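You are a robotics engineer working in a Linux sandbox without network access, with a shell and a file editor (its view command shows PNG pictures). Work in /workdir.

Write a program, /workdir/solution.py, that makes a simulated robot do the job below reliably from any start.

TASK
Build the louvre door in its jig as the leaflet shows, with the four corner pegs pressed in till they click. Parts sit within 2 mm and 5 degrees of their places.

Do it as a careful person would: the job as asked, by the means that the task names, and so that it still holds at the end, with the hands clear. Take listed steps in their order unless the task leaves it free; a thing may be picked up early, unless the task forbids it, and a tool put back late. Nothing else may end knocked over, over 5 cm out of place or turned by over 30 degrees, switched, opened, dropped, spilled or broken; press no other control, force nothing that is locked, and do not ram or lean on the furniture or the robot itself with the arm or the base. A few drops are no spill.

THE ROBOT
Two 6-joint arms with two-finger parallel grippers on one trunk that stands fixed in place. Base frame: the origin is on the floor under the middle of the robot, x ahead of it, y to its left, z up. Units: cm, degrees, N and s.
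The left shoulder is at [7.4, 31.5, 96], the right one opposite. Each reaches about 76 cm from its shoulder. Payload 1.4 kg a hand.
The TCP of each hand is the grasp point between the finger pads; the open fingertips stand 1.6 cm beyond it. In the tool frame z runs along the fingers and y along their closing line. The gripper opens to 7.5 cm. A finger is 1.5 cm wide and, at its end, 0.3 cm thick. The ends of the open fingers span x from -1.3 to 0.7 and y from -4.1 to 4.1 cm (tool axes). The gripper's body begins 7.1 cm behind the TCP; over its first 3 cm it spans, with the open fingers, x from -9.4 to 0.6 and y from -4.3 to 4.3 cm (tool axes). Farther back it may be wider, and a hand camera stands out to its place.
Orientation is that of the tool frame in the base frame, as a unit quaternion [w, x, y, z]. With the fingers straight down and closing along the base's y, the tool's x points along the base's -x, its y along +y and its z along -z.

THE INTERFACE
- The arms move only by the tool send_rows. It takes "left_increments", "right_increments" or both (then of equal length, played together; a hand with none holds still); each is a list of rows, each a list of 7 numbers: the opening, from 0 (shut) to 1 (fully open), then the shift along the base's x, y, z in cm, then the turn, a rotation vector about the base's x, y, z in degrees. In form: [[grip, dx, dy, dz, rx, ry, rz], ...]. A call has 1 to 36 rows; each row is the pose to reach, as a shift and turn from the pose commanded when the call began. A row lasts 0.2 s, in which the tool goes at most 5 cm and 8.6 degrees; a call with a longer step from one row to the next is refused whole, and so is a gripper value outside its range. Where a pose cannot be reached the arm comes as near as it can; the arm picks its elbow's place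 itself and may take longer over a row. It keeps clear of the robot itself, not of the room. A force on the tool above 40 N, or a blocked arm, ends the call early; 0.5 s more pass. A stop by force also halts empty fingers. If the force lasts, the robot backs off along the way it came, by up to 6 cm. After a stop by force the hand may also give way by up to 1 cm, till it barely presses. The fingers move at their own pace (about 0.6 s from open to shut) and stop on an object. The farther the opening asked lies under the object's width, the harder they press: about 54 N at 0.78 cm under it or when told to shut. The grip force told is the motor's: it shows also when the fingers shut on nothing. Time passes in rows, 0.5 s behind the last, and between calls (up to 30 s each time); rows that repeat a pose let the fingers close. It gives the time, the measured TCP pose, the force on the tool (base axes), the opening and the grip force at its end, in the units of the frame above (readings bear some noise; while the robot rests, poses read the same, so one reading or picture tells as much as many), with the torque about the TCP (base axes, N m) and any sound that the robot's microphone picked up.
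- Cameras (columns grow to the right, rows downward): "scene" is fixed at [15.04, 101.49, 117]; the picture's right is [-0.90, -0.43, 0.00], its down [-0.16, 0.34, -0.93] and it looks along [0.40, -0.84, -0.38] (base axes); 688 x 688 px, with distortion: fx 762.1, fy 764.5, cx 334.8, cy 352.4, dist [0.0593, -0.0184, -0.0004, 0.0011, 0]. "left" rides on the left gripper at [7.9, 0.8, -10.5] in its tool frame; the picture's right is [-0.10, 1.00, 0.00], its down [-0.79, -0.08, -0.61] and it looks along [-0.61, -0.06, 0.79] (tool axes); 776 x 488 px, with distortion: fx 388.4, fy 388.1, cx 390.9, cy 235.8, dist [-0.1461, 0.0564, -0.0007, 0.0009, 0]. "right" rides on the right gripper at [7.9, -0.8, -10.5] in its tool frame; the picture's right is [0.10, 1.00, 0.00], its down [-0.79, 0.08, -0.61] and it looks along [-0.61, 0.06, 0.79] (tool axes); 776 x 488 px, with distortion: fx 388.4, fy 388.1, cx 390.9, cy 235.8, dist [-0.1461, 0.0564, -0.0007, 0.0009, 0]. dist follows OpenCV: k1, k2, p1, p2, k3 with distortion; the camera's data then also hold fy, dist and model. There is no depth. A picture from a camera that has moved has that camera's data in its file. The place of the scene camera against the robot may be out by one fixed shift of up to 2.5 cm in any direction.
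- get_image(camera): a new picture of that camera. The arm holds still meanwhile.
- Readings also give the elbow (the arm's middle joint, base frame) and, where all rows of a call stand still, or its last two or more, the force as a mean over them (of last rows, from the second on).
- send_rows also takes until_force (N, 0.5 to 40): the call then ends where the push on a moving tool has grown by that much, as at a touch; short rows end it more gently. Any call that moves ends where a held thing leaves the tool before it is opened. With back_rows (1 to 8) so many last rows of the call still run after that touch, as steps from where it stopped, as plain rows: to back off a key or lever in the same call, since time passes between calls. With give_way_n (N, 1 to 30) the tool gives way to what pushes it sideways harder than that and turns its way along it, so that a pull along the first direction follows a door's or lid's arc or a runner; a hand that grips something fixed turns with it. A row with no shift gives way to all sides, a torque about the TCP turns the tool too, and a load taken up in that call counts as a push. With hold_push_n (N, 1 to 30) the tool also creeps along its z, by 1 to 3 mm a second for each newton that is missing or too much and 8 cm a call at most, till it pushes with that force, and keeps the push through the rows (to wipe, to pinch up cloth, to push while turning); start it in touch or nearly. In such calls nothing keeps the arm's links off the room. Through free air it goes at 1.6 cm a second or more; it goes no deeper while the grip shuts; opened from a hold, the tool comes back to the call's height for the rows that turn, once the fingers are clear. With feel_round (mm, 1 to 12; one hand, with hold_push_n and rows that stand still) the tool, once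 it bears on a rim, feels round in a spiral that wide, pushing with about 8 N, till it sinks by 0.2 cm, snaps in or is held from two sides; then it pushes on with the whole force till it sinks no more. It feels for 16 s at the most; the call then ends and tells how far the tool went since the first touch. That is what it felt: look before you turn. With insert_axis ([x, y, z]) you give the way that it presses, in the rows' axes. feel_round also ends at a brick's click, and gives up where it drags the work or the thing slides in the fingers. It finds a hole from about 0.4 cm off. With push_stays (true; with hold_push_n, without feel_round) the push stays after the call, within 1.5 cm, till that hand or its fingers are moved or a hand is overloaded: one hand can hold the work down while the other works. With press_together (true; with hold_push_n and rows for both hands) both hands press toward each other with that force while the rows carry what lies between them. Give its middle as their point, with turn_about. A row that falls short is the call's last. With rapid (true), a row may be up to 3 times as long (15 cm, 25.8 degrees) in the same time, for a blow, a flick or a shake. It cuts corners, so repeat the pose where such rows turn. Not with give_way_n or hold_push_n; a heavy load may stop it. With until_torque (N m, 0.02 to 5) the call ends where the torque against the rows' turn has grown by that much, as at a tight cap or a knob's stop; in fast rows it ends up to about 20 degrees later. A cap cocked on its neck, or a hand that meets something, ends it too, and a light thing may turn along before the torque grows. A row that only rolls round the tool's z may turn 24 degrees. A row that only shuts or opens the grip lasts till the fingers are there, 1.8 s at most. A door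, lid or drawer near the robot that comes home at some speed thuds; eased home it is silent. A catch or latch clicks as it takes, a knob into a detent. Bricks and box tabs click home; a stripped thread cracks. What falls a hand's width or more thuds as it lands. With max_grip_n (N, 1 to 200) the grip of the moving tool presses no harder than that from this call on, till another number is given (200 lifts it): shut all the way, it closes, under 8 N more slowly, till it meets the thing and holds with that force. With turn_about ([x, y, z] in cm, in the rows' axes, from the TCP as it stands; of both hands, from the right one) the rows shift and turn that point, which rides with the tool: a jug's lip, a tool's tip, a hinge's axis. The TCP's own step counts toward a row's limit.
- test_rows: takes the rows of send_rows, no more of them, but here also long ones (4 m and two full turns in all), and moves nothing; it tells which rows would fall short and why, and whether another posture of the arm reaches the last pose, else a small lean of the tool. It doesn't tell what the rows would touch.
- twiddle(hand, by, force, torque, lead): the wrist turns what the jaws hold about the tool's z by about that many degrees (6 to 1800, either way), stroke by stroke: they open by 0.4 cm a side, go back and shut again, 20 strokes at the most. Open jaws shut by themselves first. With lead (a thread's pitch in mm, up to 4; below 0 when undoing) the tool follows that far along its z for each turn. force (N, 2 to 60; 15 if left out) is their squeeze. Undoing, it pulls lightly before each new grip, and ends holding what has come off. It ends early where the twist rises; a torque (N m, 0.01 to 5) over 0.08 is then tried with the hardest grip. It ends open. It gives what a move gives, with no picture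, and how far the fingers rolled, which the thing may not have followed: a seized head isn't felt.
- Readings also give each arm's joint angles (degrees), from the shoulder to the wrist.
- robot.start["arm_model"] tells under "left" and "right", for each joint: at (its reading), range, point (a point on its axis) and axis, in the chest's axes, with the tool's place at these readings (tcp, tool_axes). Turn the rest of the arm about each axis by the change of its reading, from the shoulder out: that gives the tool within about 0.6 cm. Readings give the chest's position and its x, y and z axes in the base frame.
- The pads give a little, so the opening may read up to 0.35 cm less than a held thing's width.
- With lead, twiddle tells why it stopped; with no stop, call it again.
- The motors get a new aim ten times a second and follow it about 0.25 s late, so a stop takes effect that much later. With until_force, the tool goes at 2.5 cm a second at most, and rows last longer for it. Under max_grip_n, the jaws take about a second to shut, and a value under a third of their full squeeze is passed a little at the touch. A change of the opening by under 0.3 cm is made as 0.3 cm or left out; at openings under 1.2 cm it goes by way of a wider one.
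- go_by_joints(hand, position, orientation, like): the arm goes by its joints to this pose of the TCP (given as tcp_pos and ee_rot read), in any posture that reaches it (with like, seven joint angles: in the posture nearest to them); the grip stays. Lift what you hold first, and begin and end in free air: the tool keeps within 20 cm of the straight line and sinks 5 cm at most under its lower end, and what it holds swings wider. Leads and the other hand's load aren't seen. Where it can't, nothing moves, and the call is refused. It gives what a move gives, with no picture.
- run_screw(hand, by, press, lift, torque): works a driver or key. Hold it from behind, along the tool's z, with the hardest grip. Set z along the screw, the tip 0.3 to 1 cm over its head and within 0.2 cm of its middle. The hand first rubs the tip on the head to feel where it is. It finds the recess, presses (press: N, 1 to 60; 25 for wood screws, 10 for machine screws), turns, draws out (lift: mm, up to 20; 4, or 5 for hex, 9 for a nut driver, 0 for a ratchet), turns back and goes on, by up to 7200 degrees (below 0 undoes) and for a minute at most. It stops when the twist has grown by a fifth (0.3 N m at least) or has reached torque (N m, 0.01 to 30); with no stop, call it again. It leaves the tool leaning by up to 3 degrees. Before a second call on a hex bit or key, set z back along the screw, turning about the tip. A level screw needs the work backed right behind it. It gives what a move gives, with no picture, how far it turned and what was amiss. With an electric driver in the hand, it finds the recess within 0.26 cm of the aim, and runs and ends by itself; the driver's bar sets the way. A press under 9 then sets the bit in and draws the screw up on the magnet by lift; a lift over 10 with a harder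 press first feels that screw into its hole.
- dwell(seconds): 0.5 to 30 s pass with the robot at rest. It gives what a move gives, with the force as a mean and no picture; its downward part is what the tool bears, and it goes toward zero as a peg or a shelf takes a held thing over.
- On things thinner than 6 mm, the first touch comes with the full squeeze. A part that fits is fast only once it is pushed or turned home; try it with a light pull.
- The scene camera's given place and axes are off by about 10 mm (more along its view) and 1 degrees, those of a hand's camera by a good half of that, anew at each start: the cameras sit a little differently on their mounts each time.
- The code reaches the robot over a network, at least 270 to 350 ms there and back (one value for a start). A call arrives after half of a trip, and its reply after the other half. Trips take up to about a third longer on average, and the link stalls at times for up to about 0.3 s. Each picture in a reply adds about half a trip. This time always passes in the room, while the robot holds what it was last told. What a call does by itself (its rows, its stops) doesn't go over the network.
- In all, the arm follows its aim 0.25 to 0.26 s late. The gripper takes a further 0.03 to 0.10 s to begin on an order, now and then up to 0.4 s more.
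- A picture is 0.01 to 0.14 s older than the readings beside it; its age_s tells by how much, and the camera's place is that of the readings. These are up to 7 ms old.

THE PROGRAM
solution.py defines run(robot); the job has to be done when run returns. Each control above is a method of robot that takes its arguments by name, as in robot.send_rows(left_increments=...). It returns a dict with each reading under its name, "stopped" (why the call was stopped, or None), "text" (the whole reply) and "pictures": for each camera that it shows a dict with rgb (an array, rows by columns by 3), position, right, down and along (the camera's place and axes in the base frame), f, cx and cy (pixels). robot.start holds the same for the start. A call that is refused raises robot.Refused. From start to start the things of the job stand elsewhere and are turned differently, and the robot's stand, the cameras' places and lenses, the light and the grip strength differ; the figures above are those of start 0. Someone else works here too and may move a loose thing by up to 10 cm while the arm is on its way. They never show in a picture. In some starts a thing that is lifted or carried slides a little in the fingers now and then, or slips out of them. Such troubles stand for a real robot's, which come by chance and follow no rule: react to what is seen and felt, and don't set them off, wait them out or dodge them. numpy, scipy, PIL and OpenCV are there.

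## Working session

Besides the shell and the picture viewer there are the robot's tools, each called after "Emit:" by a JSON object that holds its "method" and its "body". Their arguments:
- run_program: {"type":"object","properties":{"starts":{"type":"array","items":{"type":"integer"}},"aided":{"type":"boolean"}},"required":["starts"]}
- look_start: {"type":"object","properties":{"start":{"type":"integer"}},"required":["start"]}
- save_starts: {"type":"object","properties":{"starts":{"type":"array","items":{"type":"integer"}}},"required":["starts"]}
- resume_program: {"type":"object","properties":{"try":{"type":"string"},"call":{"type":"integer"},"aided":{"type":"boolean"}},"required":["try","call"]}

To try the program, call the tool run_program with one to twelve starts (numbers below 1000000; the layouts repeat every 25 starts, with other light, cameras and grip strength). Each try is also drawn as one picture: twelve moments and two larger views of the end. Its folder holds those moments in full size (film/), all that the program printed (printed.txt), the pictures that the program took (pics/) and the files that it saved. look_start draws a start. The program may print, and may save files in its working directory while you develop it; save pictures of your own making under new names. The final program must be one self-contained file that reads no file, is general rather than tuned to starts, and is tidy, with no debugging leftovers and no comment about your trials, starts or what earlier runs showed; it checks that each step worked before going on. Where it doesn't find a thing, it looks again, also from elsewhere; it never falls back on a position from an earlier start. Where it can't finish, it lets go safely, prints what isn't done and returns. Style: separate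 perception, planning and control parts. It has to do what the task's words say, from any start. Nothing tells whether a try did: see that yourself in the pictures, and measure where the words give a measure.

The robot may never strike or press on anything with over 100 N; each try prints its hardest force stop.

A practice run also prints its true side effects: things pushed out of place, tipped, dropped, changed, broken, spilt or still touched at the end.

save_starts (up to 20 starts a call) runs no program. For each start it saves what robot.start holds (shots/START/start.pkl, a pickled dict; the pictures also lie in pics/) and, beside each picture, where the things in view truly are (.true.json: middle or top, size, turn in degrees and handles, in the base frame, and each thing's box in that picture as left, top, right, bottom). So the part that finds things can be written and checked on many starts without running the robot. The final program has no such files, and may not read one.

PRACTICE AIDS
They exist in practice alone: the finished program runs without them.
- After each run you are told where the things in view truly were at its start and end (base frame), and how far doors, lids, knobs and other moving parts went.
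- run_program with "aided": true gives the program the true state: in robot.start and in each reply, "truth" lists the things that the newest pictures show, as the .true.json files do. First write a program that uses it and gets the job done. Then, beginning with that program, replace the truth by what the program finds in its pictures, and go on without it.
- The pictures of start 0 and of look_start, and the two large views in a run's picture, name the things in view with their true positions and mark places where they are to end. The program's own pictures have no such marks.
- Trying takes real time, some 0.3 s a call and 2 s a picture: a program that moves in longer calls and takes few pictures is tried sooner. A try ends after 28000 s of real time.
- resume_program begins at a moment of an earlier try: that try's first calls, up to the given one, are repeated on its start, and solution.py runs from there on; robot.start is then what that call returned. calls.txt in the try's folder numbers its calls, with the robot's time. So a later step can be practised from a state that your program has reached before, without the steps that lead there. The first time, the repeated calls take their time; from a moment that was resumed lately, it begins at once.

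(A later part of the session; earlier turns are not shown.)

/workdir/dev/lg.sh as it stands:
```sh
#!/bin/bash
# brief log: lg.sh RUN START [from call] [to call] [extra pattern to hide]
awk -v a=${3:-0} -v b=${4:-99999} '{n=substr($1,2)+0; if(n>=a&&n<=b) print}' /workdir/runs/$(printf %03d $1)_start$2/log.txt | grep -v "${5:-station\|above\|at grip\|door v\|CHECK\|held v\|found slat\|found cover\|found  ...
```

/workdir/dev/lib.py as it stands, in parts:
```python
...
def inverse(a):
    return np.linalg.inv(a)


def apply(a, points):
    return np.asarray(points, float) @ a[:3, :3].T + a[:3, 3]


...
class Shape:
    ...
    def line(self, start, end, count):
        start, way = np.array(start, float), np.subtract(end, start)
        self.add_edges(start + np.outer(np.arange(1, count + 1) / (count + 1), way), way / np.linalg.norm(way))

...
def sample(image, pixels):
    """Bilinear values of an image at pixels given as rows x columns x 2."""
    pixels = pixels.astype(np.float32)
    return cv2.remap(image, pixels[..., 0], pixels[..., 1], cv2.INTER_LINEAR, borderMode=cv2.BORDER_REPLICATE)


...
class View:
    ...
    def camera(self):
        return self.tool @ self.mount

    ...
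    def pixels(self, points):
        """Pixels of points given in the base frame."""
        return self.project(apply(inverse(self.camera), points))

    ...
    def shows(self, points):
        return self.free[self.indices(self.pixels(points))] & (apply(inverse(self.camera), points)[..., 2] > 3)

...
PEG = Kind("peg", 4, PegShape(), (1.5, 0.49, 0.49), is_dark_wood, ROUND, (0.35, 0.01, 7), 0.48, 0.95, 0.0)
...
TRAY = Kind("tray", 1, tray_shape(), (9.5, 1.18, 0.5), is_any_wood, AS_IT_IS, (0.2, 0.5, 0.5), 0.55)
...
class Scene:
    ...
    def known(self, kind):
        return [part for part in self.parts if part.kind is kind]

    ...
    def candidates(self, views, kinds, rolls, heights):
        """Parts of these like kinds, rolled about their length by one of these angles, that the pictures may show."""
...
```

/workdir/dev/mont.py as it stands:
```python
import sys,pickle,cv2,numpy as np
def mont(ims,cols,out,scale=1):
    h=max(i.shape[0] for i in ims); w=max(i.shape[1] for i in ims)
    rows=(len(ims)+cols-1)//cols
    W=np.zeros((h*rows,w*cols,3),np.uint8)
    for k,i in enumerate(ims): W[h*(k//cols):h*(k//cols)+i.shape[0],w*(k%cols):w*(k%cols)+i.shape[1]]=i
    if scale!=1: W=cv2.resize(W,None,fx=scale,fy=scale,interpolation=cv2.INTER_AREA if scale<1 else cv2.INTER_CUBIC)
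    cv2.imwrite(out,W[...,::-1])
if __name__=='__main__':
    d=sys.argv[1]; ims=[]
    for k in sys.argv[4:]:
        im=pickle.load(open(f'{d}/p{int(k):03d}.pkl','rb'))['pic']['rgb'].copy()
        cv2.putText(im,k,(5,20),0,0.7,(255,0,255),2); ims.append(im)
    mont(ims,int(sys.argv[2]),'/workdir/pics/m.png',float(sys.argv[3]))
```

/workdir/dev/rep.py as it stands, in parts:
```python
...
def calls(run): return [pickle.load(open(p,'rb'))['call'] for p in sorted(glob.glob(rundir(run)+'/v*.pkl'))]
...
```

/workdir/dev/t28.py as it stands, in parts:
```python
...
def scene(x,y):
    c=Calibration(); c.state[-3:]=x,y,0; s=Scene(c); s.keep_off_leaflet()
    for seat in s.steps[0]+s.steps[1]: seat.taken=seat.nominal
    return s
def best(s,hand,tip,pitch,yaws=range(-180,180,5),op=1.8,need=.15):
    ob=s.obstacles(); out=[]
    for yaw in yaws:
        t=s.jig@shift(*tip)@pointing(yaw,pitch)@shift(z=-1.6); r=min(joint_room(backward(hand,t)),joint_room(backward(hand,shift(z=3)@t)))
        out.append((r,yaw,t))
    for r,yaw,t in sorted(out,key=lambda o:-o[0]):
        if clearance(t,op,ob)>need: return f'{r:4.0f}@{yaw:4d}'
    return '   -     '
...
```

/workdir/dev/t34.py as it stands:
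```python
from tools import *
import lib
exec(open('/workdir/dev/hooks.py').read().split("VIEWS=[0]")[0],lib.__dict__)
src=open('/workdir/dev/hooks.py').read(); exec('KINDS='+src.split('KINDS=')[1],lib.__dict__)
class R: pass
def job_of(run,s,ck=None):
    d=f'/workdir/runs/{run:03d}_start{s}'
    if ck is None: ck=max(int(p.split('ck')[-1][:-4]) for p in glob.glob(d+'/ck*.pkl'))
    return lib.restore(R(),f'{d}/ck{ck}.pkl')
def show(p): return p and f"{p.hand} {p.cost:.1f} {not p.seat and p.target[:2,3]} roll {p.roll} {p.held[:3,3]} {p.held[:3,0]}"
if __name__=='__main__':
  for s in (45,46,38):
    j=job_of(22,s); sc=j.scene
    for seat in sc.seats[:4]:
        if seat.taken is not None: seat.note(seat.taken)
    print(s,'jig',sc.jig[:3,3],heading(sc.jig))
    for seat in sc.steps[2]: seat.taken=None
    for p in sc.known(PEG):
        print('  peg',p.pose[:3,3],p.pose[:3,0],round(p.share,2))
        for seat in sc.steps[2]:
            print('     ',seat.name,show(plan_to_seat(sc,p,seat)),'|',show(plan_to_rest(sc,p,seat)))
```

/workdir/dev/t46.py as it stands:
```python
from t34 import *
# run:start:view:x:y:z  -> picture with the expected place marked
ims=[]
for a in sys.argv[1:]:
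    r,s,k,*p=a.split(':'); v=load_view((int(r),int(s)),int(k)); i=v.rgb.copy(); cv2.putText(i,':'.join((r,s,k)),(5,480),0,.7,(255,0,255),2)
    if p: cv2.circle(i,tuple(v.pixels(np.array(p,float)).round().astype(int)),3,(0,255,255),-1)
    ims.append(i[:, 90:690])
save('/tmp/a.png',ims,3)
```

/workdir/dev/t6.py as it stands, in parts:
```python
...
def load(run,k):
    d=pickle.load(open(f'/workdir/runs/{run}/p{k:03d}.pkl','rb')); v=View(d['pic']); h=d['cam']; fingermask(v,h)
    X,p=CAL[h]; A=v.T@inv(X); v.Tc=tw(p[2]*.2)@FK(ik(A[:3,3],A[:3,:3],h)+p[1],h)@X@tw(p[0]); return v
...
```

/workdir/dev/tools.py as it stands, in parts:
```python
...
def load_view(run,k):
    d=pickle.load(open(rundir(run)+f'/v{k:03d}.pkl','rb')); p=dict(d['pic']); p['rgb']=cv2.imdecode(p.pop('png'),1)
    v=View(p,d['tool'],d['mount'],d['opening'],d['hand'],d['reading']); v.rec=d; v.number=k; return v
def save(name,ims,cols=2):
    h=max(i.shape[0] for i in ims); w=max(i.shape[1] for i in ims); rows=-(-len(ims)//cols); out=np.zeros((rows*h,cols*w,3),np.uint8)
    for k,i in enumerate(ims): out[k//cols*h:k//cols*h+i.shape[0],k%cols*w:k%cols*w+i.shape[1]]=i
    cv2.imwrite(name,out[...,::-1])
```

View /tmp/a.png

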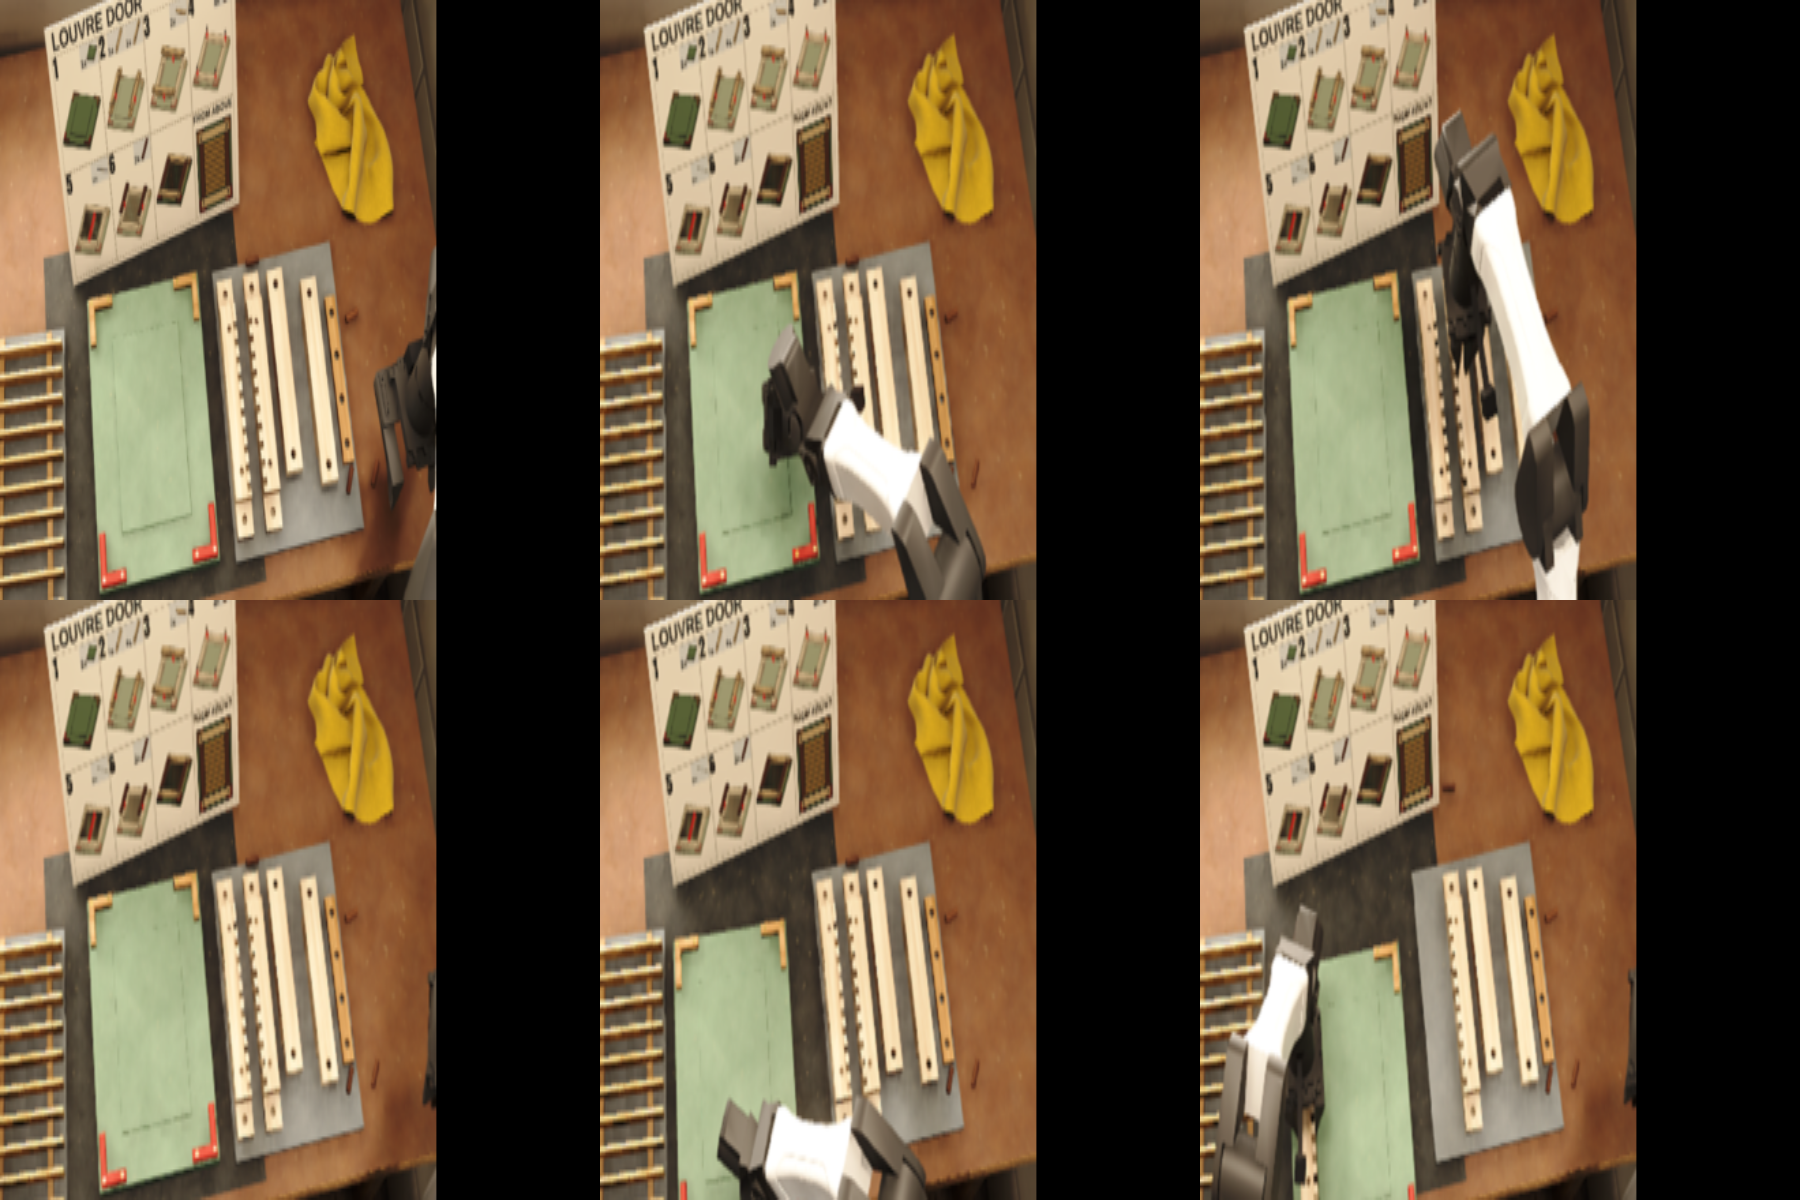

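```bash
cd /workdir; ls -d runs/*_start{4,29,54,79,104,129} 2>/dev/null; for d in runs/*_start{4,54,79,129}; do echo $d $(ls $d/film 2>/dev/null) $(ls $d | grep -c "^v"); done; df -h /workdir | tail -1; ls shots/4 shots/4/pics; python - <<'E'
import json,glob
for f in glob.glob('/workdir/shots/4/pics/*.true.json'):
    d=json.load(open(f)); d=d if isinstance(d,list) else d.get('things',d)
    print(f,[ (t.get('name'),t.get('middle')) for t in d if 'peg' in str(t.get('name'))] if isinstance(d,list) else list(d)[:5])
E
```

```text
runs/026_start54
runs/029_start79
runs/036_start129
runs/037_start129
runs/038_start129
runs/039_start129
runs/040_start129
runs/*_start4 0
runs/026_start54 45
runs/029_start79 196
runs/036_start129 232
runs/037_start129 0
runs/038_start129 90
runs/039_start129 80
runs/040_start129 89
/dev/vda        252G   14G   69G  17% /
shots/4:
pics
start.pkl

shots/4/pics:
000_left.json
000_left.png
000_left.true.json
000_right.json
000_right.png
000_right.true.json
000_scene.json
000_scene.png
000_scene.true.json
/workdir/shots/4/pics/000_scene.true.json []
/workdir/shots/4/pics/000_right.true.json []
/workdir/shots/4/pics/000_left.true.json []ls: cannot access 'runs/*_start4': No such file or directory
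```

```bash
cd /workdir/dev; grep -n "def load_view" -A12 tools.py; cat > t87.py <<'E'
from t34 import *
ims=[]
for r,s in ((60,279),(29,79),(36,129)):
    T={int(l.split()[0]):l.split()[1] for l in open(f'/workdir/runs/{r:03d}_start{s}/calls.txt') if l[0].isdigit()}
    n=0
    for k in range(2,50):
        try: d=pickle.load(open(f'/workdir/runs/{r:03d}_start{s}/v{k:03d}.pkl','rb')); v=load_view((r,s),k)
        except Exception as e: print(e); continue
        p=np.array([[63,-22.7,75.4]])
        if v.shows(p)[0]:
            x,y=v.pixels(p)[0]; dist=np.linalg.norm(p-v.camera[:3,3]); h=int(388*8/dist)
            i=cv2.getRectSubPix(v.rgb,(2*h,2*h),(x,y)); i=cv2.resize(i,(225,225),interpolation=cv2.INTER_CUBIC); cv2.putText(i,f"{s} v{k} c{d['call']} {T[d['call']]}",(3,14),0,.5,(255,0,255),2); ims.append(i)
print(len(ims)); save('/tmp/a.png',ims,8)
E
python t87.py
```

```text
83:def load_view(run,k):
84-    d=pickle.load(open(rundir(run)+f'/v{k:03d}.pkl','rb')); p=dict(d['pic']); p['rgb']=cv2.imdecode(p.pop('png'),1)
85-    v=View(p,d['tool'],d['mount'],d['opening'],d['hand'],d['reading']); v.rec=d; v.number=k; return v
86-def save(name,ims,cols=2):
87-    h=max(i.shape[0] for i in ims); w=max(i.shape[1] for i in ims); rows=-(-len(ims)//cols); out=np.zeros((rows*h,cols*w,3),np.uint8)
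88-    for k,i in enumerate(ims): out[k//cols*h:k//cols*h+i.shape[0],k%cols*w:k%cols*w+i.shape[1]]=i
89-    cv2.imwrite(name,out[...,::-1])
74
```

View /tmp/a.png

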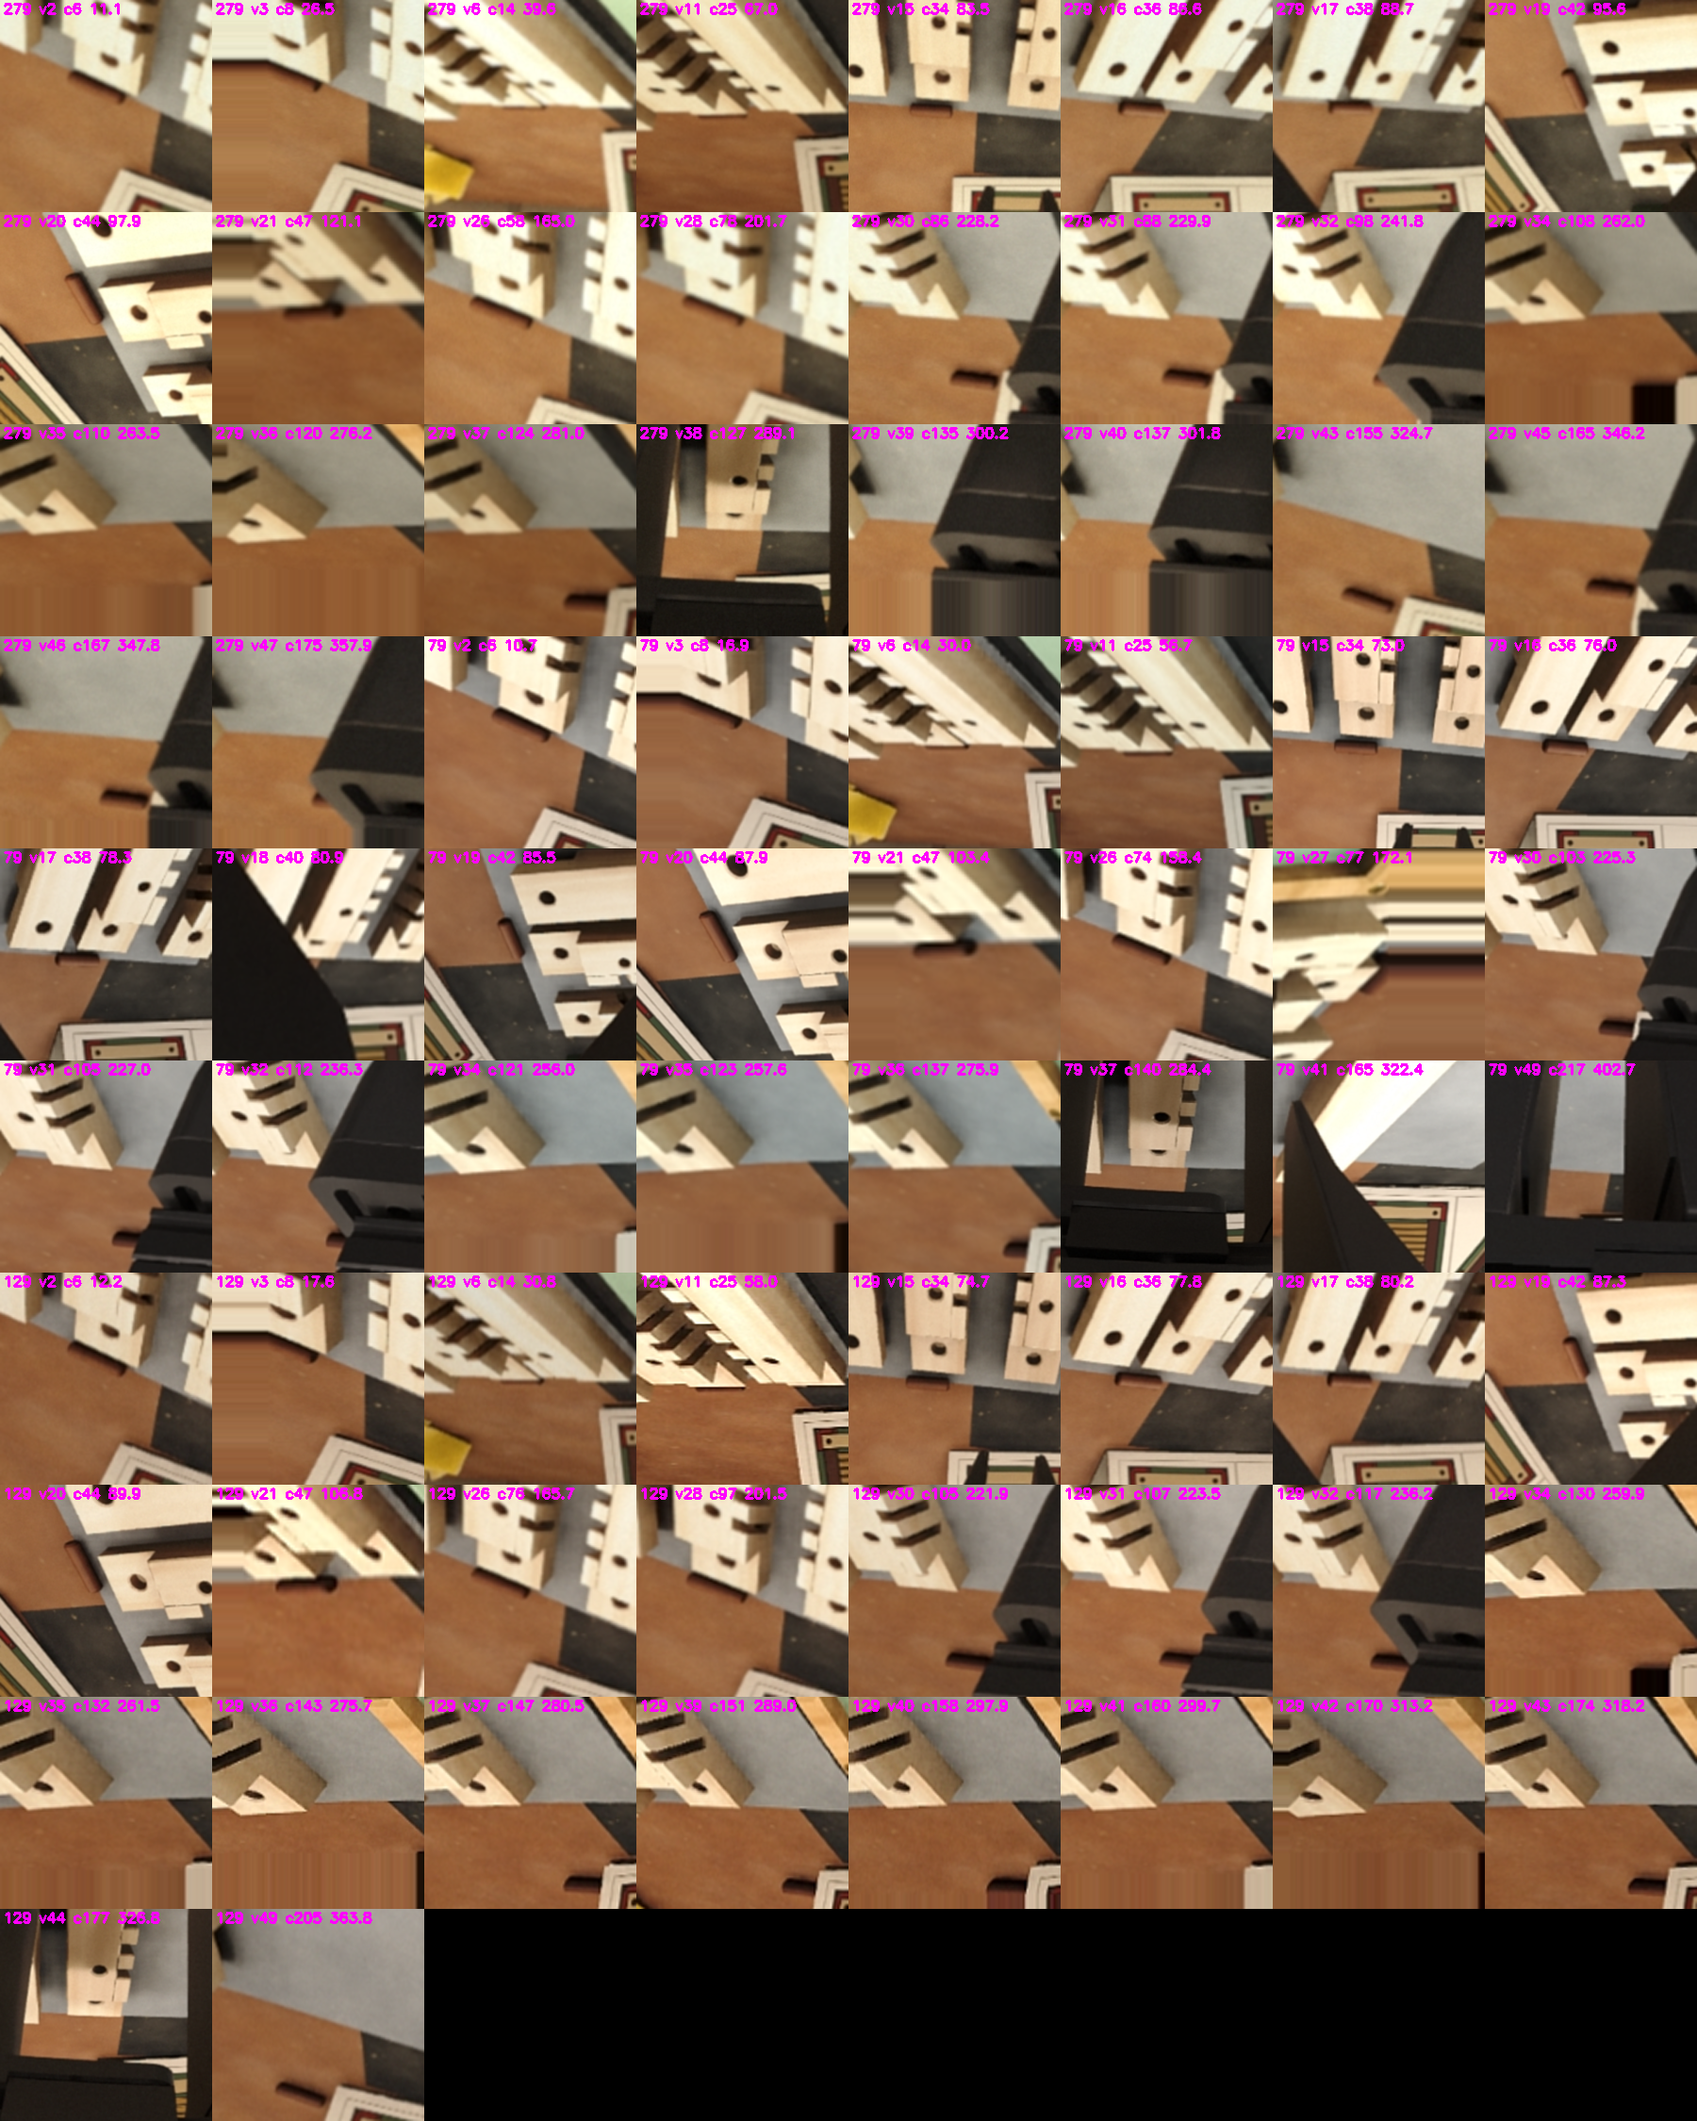

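```bash
cd /workdir/dev; cat > t88.py <<'E'
from t34 import *
ims=[]
for d in sorted(glob.glob('/workdir/runs/05[78]_*')+glob.glob('/workdir/runs/060_*')):
    r,s=int(d.split('/')[-1][:3]),int(d.split('start')[1]); j=job_of(r,s).scene.first_jig[:3,3]
    p=np.array([[j[0]+23,j[1]-26,74.3],[j[0]+23,j[1]-30,74.3],[j[0]+23,j[1]-22,74.3]]); best=None
    for f in sorted(glob.glob(d+'/v*.pkl'))[10:100]:
        rec=pickle.load(open(f,'rb')); cam=rec['tool']@rec['mount']; q=apply(inverse(cam),p)[0]
        if q[2]>3 and abs(q[0]/q[2])<.7 and -.5<q[1]/q[2]<0.0 and (best is None or np.linalg.norm(q)<best[0]): best=(np.linalg.norm(q),int(f[-7:-4]))
    if not best: continue
    v=load_view((r,s),best[1])
    g=np.stack([*np.meshgrid(j[0]+np.arange(34,14,-1/12),j[1]-np.arange(16,36,1/12),[74.3],indexing='ij')],-1)[:,:,0]
    i=sample(v.rgb,v.pixels(g)).copy(); cv2.line(i,(120,0),(120,240),(0,255,255),1); cv2.line(i,(0,144),(240,144),(0,255,255),1); cv2.putText(i,str(s),(3,230),0,.6,(255,0,255),2); ims.append(i)
save('/tmp/a.png',ims,6)
E
python t88.py
```

```text
(no output)
```

View /tmp/a.png

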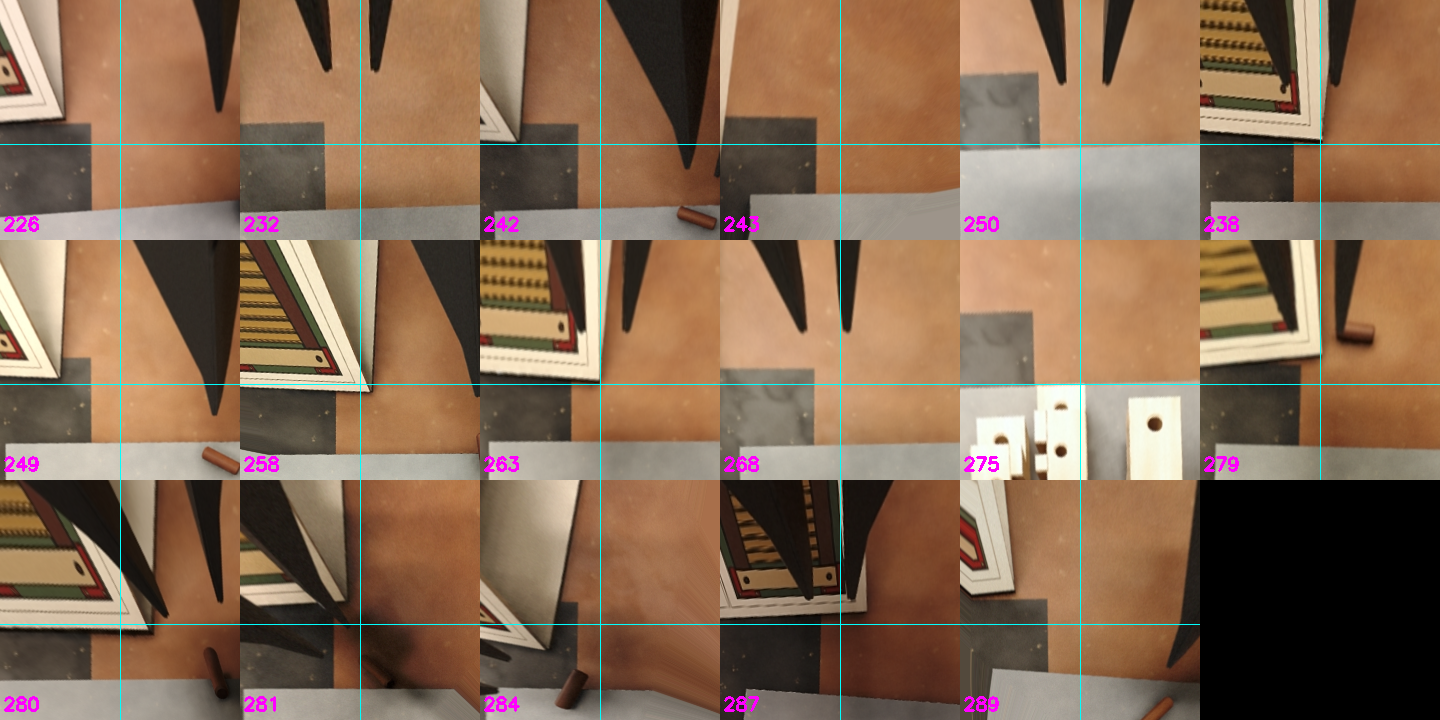

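```bash
cd /workdir; python - <<'E'
import glob,re,numpy as np
out=[]
for f in sorted(glob.glob('runs/0[4-6]*_start*/log.txt')):
    s=int(f.split('start')[1].split('/')[0]); A=open(f).readlines(); L=[l for l in A if 'found peg' in l]; T=[l for l in A if 'found tray' in l]
    if not L or not T: continue
    def P(l): return np.array(re.findall(r'\[([^\]]*)\]',l)[1].split(),float), float(l.split('yaw')[1].split()[0])
    t,ty=P(T[0]); c,sn=np.cos(np.radians(ty)),np.sin(np.radians(ty))
    for l in L:
        if l.startswith(L[0].split()[0]):
            p,y=P(l); d=p-t; x,yy=c*d[0]+sn*d[1],-sn*d[0]+c*d[1]
            if abs(abs(x)-16.5)<1.5 and -2<yy<27.5: out.append((s%25,s,round(x,1),round(yy,1),round(d[2],1),round(abs((y-ty)%180-90))))
for o in sorted(out): print(*o)
E
```

```text
0 100 -15.0 5.8 0.4 24
0 175 -15.1 5.9 0.4 24
0 250 -15.2 5.7 0.4 24
1 201 16.2 5.8 0.3 89
1 226 16.2 6.1 -0.0 90
2 152 -16.5 5.0 0.0 67
2 177 -16.6 5.1 0.1 68
3 153 -15.3 13.0 -0.2 67
5 280 16.2 9.5 0.3 73
7 132 -17.1 5.1 -0.2 84
7 157 -17.2 5.0 -0.1 85
7 182 -17.0 5.0 -0.5 86
7 207 -17.1 4.9 -0.0 84
7 232 -17.1 5.2 -0.0 87
8 158 16.5 7.2 0.5 82
8 183 16.4 7.3 0.4 82
8 208 16.3 7.4 0.6 82
8 233 16.3 7.3 0.5 82
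8 258 16.1 7.2 0.5 82
9 284 -15.3 7.4 0.3 21
9 284 16.6 20.0 0.0 62
10 135 15.3 3.9 0.6 71
10 135 16.1 9.5 0.4 75
11 136 16.0 -0.0 0.0 71
11 136 17.1 11.6 -0.5 3
12 137 -15.9 12.2 0.5 7
12 137 -15.1 4.8 -0.0 69
12 287 -15.9 12.1 0.4 8
12 287 -15.1 4.6 0.2 69
13 138 -17.9 3.1 -0.3 3
13 238 -17.8 3.3 -0.9 3
13 263 -18.0 3.6 -1.0 3
15 140 -17.3 20.2 0.1 64
15 140 15.7 14.2 0.6 40
17 167 15.7 10.8 0.8 20
17 192 15.5 10.5 0.5 21
17 217 15.3 10.8 0.5 20
17 242 15.2 10.8 0.5 20
18 143 -15.3 6.5 0.4 14
18 168 -15.3 6.8 0.2 17
18 243 -15.2 6.6 0.2 15
20 195 15.8 5.1 0.7 76
23 198 -17.6 1.0 -0.4 64
```

```bash
cd /workdir/dev; cat > t89.py <<'E'
from t34 import *
for r,s in ((60,279),(60,287),(60,284),(57,242),(58,238)):
    d=f'/workdir/runs/{r:03d}_start{s}'; ck=min(int(p.split('ck')[-1][:-4]) for p in glob.glob(d+'/ck*.pkl'))
    sc=job_of(r,s,ck).scene; V=[load_view((r,s),k) for k in range(13,26)]; V=[v for v in V if v.hand=='right' and v.rec['call']<=ck][:8]
    t=time.time(); C=list(sc.candidates(V,(PEG,),(0,),(75.4,))); print(s,len(V),len(C),round(time.time()-t,1))
    for p in sorted(C,key=lambda p:-p.merit):
        q=inverse(sc.known(TRAY)[0].pose)@p.pose
        if abs(abs(q[0,3])-16.5)<1.2 and p.merit>-8: print('  ',q[:3,3],q[:3,0],round(p.share,2),round(p.merit),p.looks)
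E
python t89.py
```

```text
279 8 43 9.1
   [16.49 17.57 -0.04] [-0.04  1.    0.03] 0.65 58 4
   [16.84  8.02 -0.4 ] [-0.02  1.    0.01] 0.49 4 0
287 8 47 9.9
   [-15.84  12.11  -0.21] [0.1  0.99 0.04] 0.87 79 3
   [-16.06  12.16   0.01] [0.12 0.99 0.03] 0.8 75 3
   [17.23 11.01 -0.4 ] [ 1.    0.07 -0.  ] 0.62 8 0
   [16.36 35.71 -0.24] [-0.06  1.    0.01] 0.56 6 1
284 8 49 10.4
   [-15.74   7.47  -0.08] [-0.35  0.94  0.01] 0.82 76 3
   [16.45 19.85  0.22] [-0.88  0.47 -0.02] 0.71 71 4
   [17.32 20.27 -0.61] [ 0.98 -0.11 -0.13] 0.47 7 3
242 8 44 8.6
   [-16.14  36.14  -0.32] [0.03 1.   0.  ] 0.61 10 0
   [-17.5   53.47  -0.27] [0.03 1.   0.  ] 0.0 0 0
   [-15.94  38.14  -0.31] [0.03 1.   0.  ] 0.0 0 0
   [-17.5   53.43  -0.27] [0.03 1.   0.  ] 0.0 0 0
   [-17.56  56.73  -0.26] [0.03 1.   0.  ] 0.0 0 0
   [-16.09  37.94  -0.31] [0.03 1.   0.  ] 0.0 -1 0
   [-16.2   39.59  -0.31] [0.03 1.   0.  ] 0.0 -2 0
   [-15.96  37.37  -0.31] [0.03 1.   0.  ] 0.0 -3 0
   [-15.98  36.49  -0.32] [0.03 1.   0.  ] 0.0 -4 0
238 8 45 9.4
   [-17.65   3.21  -0.59] [ 0.03  1.   -0.06] 0.7 52 3
   [16.41 19.16 -0.53] [-0.01  1.    0.  ] 0.51 6 0
   [16.85 18.78 -0.53] [-0.01  1.    0.  ] 0.49 3 0
   [16.49  1.56 -0.6 ] [-0.01  1.    0.  ] 0.49 3 0
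   [16.4  33.87 -0.48] [0.94 0.35 0.  ] 0.46 0 0
   [16.4  54.36 -0.4 ] [0.17 0.99 0.  ] -0.0 0 0
   [16.39 56.01 -0.4 ] [0.17 0.99 0.  ] -0.0 0 0
```

```bash
cd /workdir; dev/lg.sh 60 281 751 830 "NOTE" | cut -c1-190; cd dev; python t46.py 60:281:198 60:281:199 60:281:201 60:281:202 60:281:204 60:281:205
```

```text
[751] door v194 n=754 s=0.77 [-0.08 0.06 -0.03 0.07 0.06 0.08]
[751] in seat [(49, 0.88), (49, 0.88)]
[751] RESULT slat 7 v194 (49, 0.88, ([ 0. , 0. , -0.01, -0.11, 0.01, -0.05]), (-0.0))
[751] CHECKPOINT
[751] == slat 8 left cost 7.1 to hand [43.45 31.08 76.44] roll 0 held [-2.98 -0. 1.18] [ 1. -0. 0.09]
[753] either 114 0.81 113 0.81 gain -2 [ 0.11 0.04 0.12 -0.26 0.79 -0.3 ]
[753] part v195 114 0.81 [ 0.12 0.06 0.12 -0.25 0.73 0.01]
[760] at grip [-0.1 -0.09 1.01 -0.28 -0.05 -0.39]
[762] == hand over 4.1 [35.77 -0.04 95.83] [ 0.53 -0.7 -0.49] [ 0.05 0.57 -0.82] held [-3.84 0. 3.32] [-0.94 0. 0.34]
[766] either 53 0.80 57 0.76 gain 1 [-0.05 0.12 -0.07 0.01 -0.58 3.02]
[766] held v197 n=53 s=0.80 [-0.2 -0.11 0.04 -0.12 0.06 -0.34] 
[769] either 76 0.59 87 0.58 gain 4 [-1.46 0.6 1.27 4.62 4.03 0.15]
[769] part v198 76 0.59 [-0.89 0.72 0.15 1.25 5.65 0.78]
[771] either 83 0.58 88 0.62 gain 9 [ 0.67 0.01 -0.22 1.23 -0.38 -0.41]
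[771] part v199 83 0.58 [ 0.49 0. -0.02 1.57 0.02 -0.44]
[773] at grip [ 0.05 -0. -0.1 -0.2 -0.03 -0.35]
[782] either 38 0.60 41 0.66 gain 5 [ 0.31 -0.04 0.18 -0.09 -6.29 -0.12]
[782] held v201 n=38 s=0.60 [-0.01 -0.02 -0.06 0.44 -0.11 0.41] 
[782] door v201 n=658 s=0.78 [-0.29 0.02 0.07 -0.33 -0.19 -0.36]
[785] above [ 0.03 0.22 4.47 -0.12 6.9 -0.72]
[786] station [-0.13 0.34 2.97 0.12 7.01 -0.4 ]
[787] station [ 0.51 0.06 2.51 -0.39 8.11 -0.13]
[788] station [ 0.77 -0.12 2.24 -0.05 7.12 -0.22]
[789] station [ 1.02 0.14 1.57 0.01 1.08 -0.58]
[790] station [ 0.98 -0.08 0.95 -0.56 -1.07 -0.37]
[791] station [ 0.93 -0.31 0.57 -1.07 -1.75 0.45]
[792] strained v202 n=635 s=0.79 [-0.01 -0.19 -0.14 -0.15 -0.01 -0.33]
[792] DEPTH slat 8 0.91 1.05
[795] TROUBLE the arm was stopped on its way
[799] either 39 0.62 40 0.66 gain 3 [ 0.16 -0.02 0.89 -0.12 -10.75 -0.34]
[799] held v204 n=39 s=0.62 [ 0.02 0.01 -0.02 0.39 -0.04 0.19] 
[799] door v204 n=679 s=0.79 [-0.18 -0. 0.01 -0.24 -0.12 -0.25]
[802] above [ 0. 0.22 4.51 0.1 7.07 -0.73]
[803] station [ 0.04 0.17 3.07 -0.02 7.03 -0.76]
[804] station [ 0.75 0.28 2.41 -0.06 7.31 -0.51]
[805] station [ 0.69 -0.12 2.25 0.06 7.41 -0.64]
[806] station [ 1.04 0.21 1.65 0.03 1.08 -0.81]
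[807] station [ 0.88 0.07 0.87 -0.34 -0.53 -0.58]
[808] station [ 0.83 -0.31 0.51 -1.15 -1.07 0.51]
[809] strained v205 n=638 s=0.79 [-0.03 -0.08 -0.17 -0.14 0.03 -0.18]
[809] DEPTH slat 8 0.75 0.86
[812] TROUBLE the arm was stopped on its way
[816] either 39 0.62 40 0.65 gain 2 [ 0.1 -0.01 0.72 -0.15 -7.84 -0.29]
[816] held v207 n=39 s=0.62 [ 0.01 0. -0. 0.16 -0. 0.03] 
[816] door v207 n=684 s=0.79 [-0.03 -0.02 0.01 -0.16 -0.1 -0.2 ]
[819] above [-0.06 0.38 4.45 0.11 7.07 -0.5 ]
[820] station [-0.04 0.23 3.07 -0.15 7.1 -0.79]
[821] station [ 0.79 0.25 2.42 0.08 7.18 -0.73]
[822] station [ 0.81 -0.28 2.33 -0.1 7.14 -0.94]
[823] station [ 0.99 0.16 1.67 -0.11 1.01 -0.95]
[824] station [ 0.78 0.05 0.91 0.04 -0.47 -0.53]
[825] station [ 0.78 -0.43 0.43 -1.14 -1.14 0.13]
[826] strained v208 n=618 s=0.78 [-0.03 -0.06 -0.15 -0.11 0.02 -0.07]
[826] DEPTH slat 8 0.7 0.82
[829] TROUBLE the arm was stopped on its way
```

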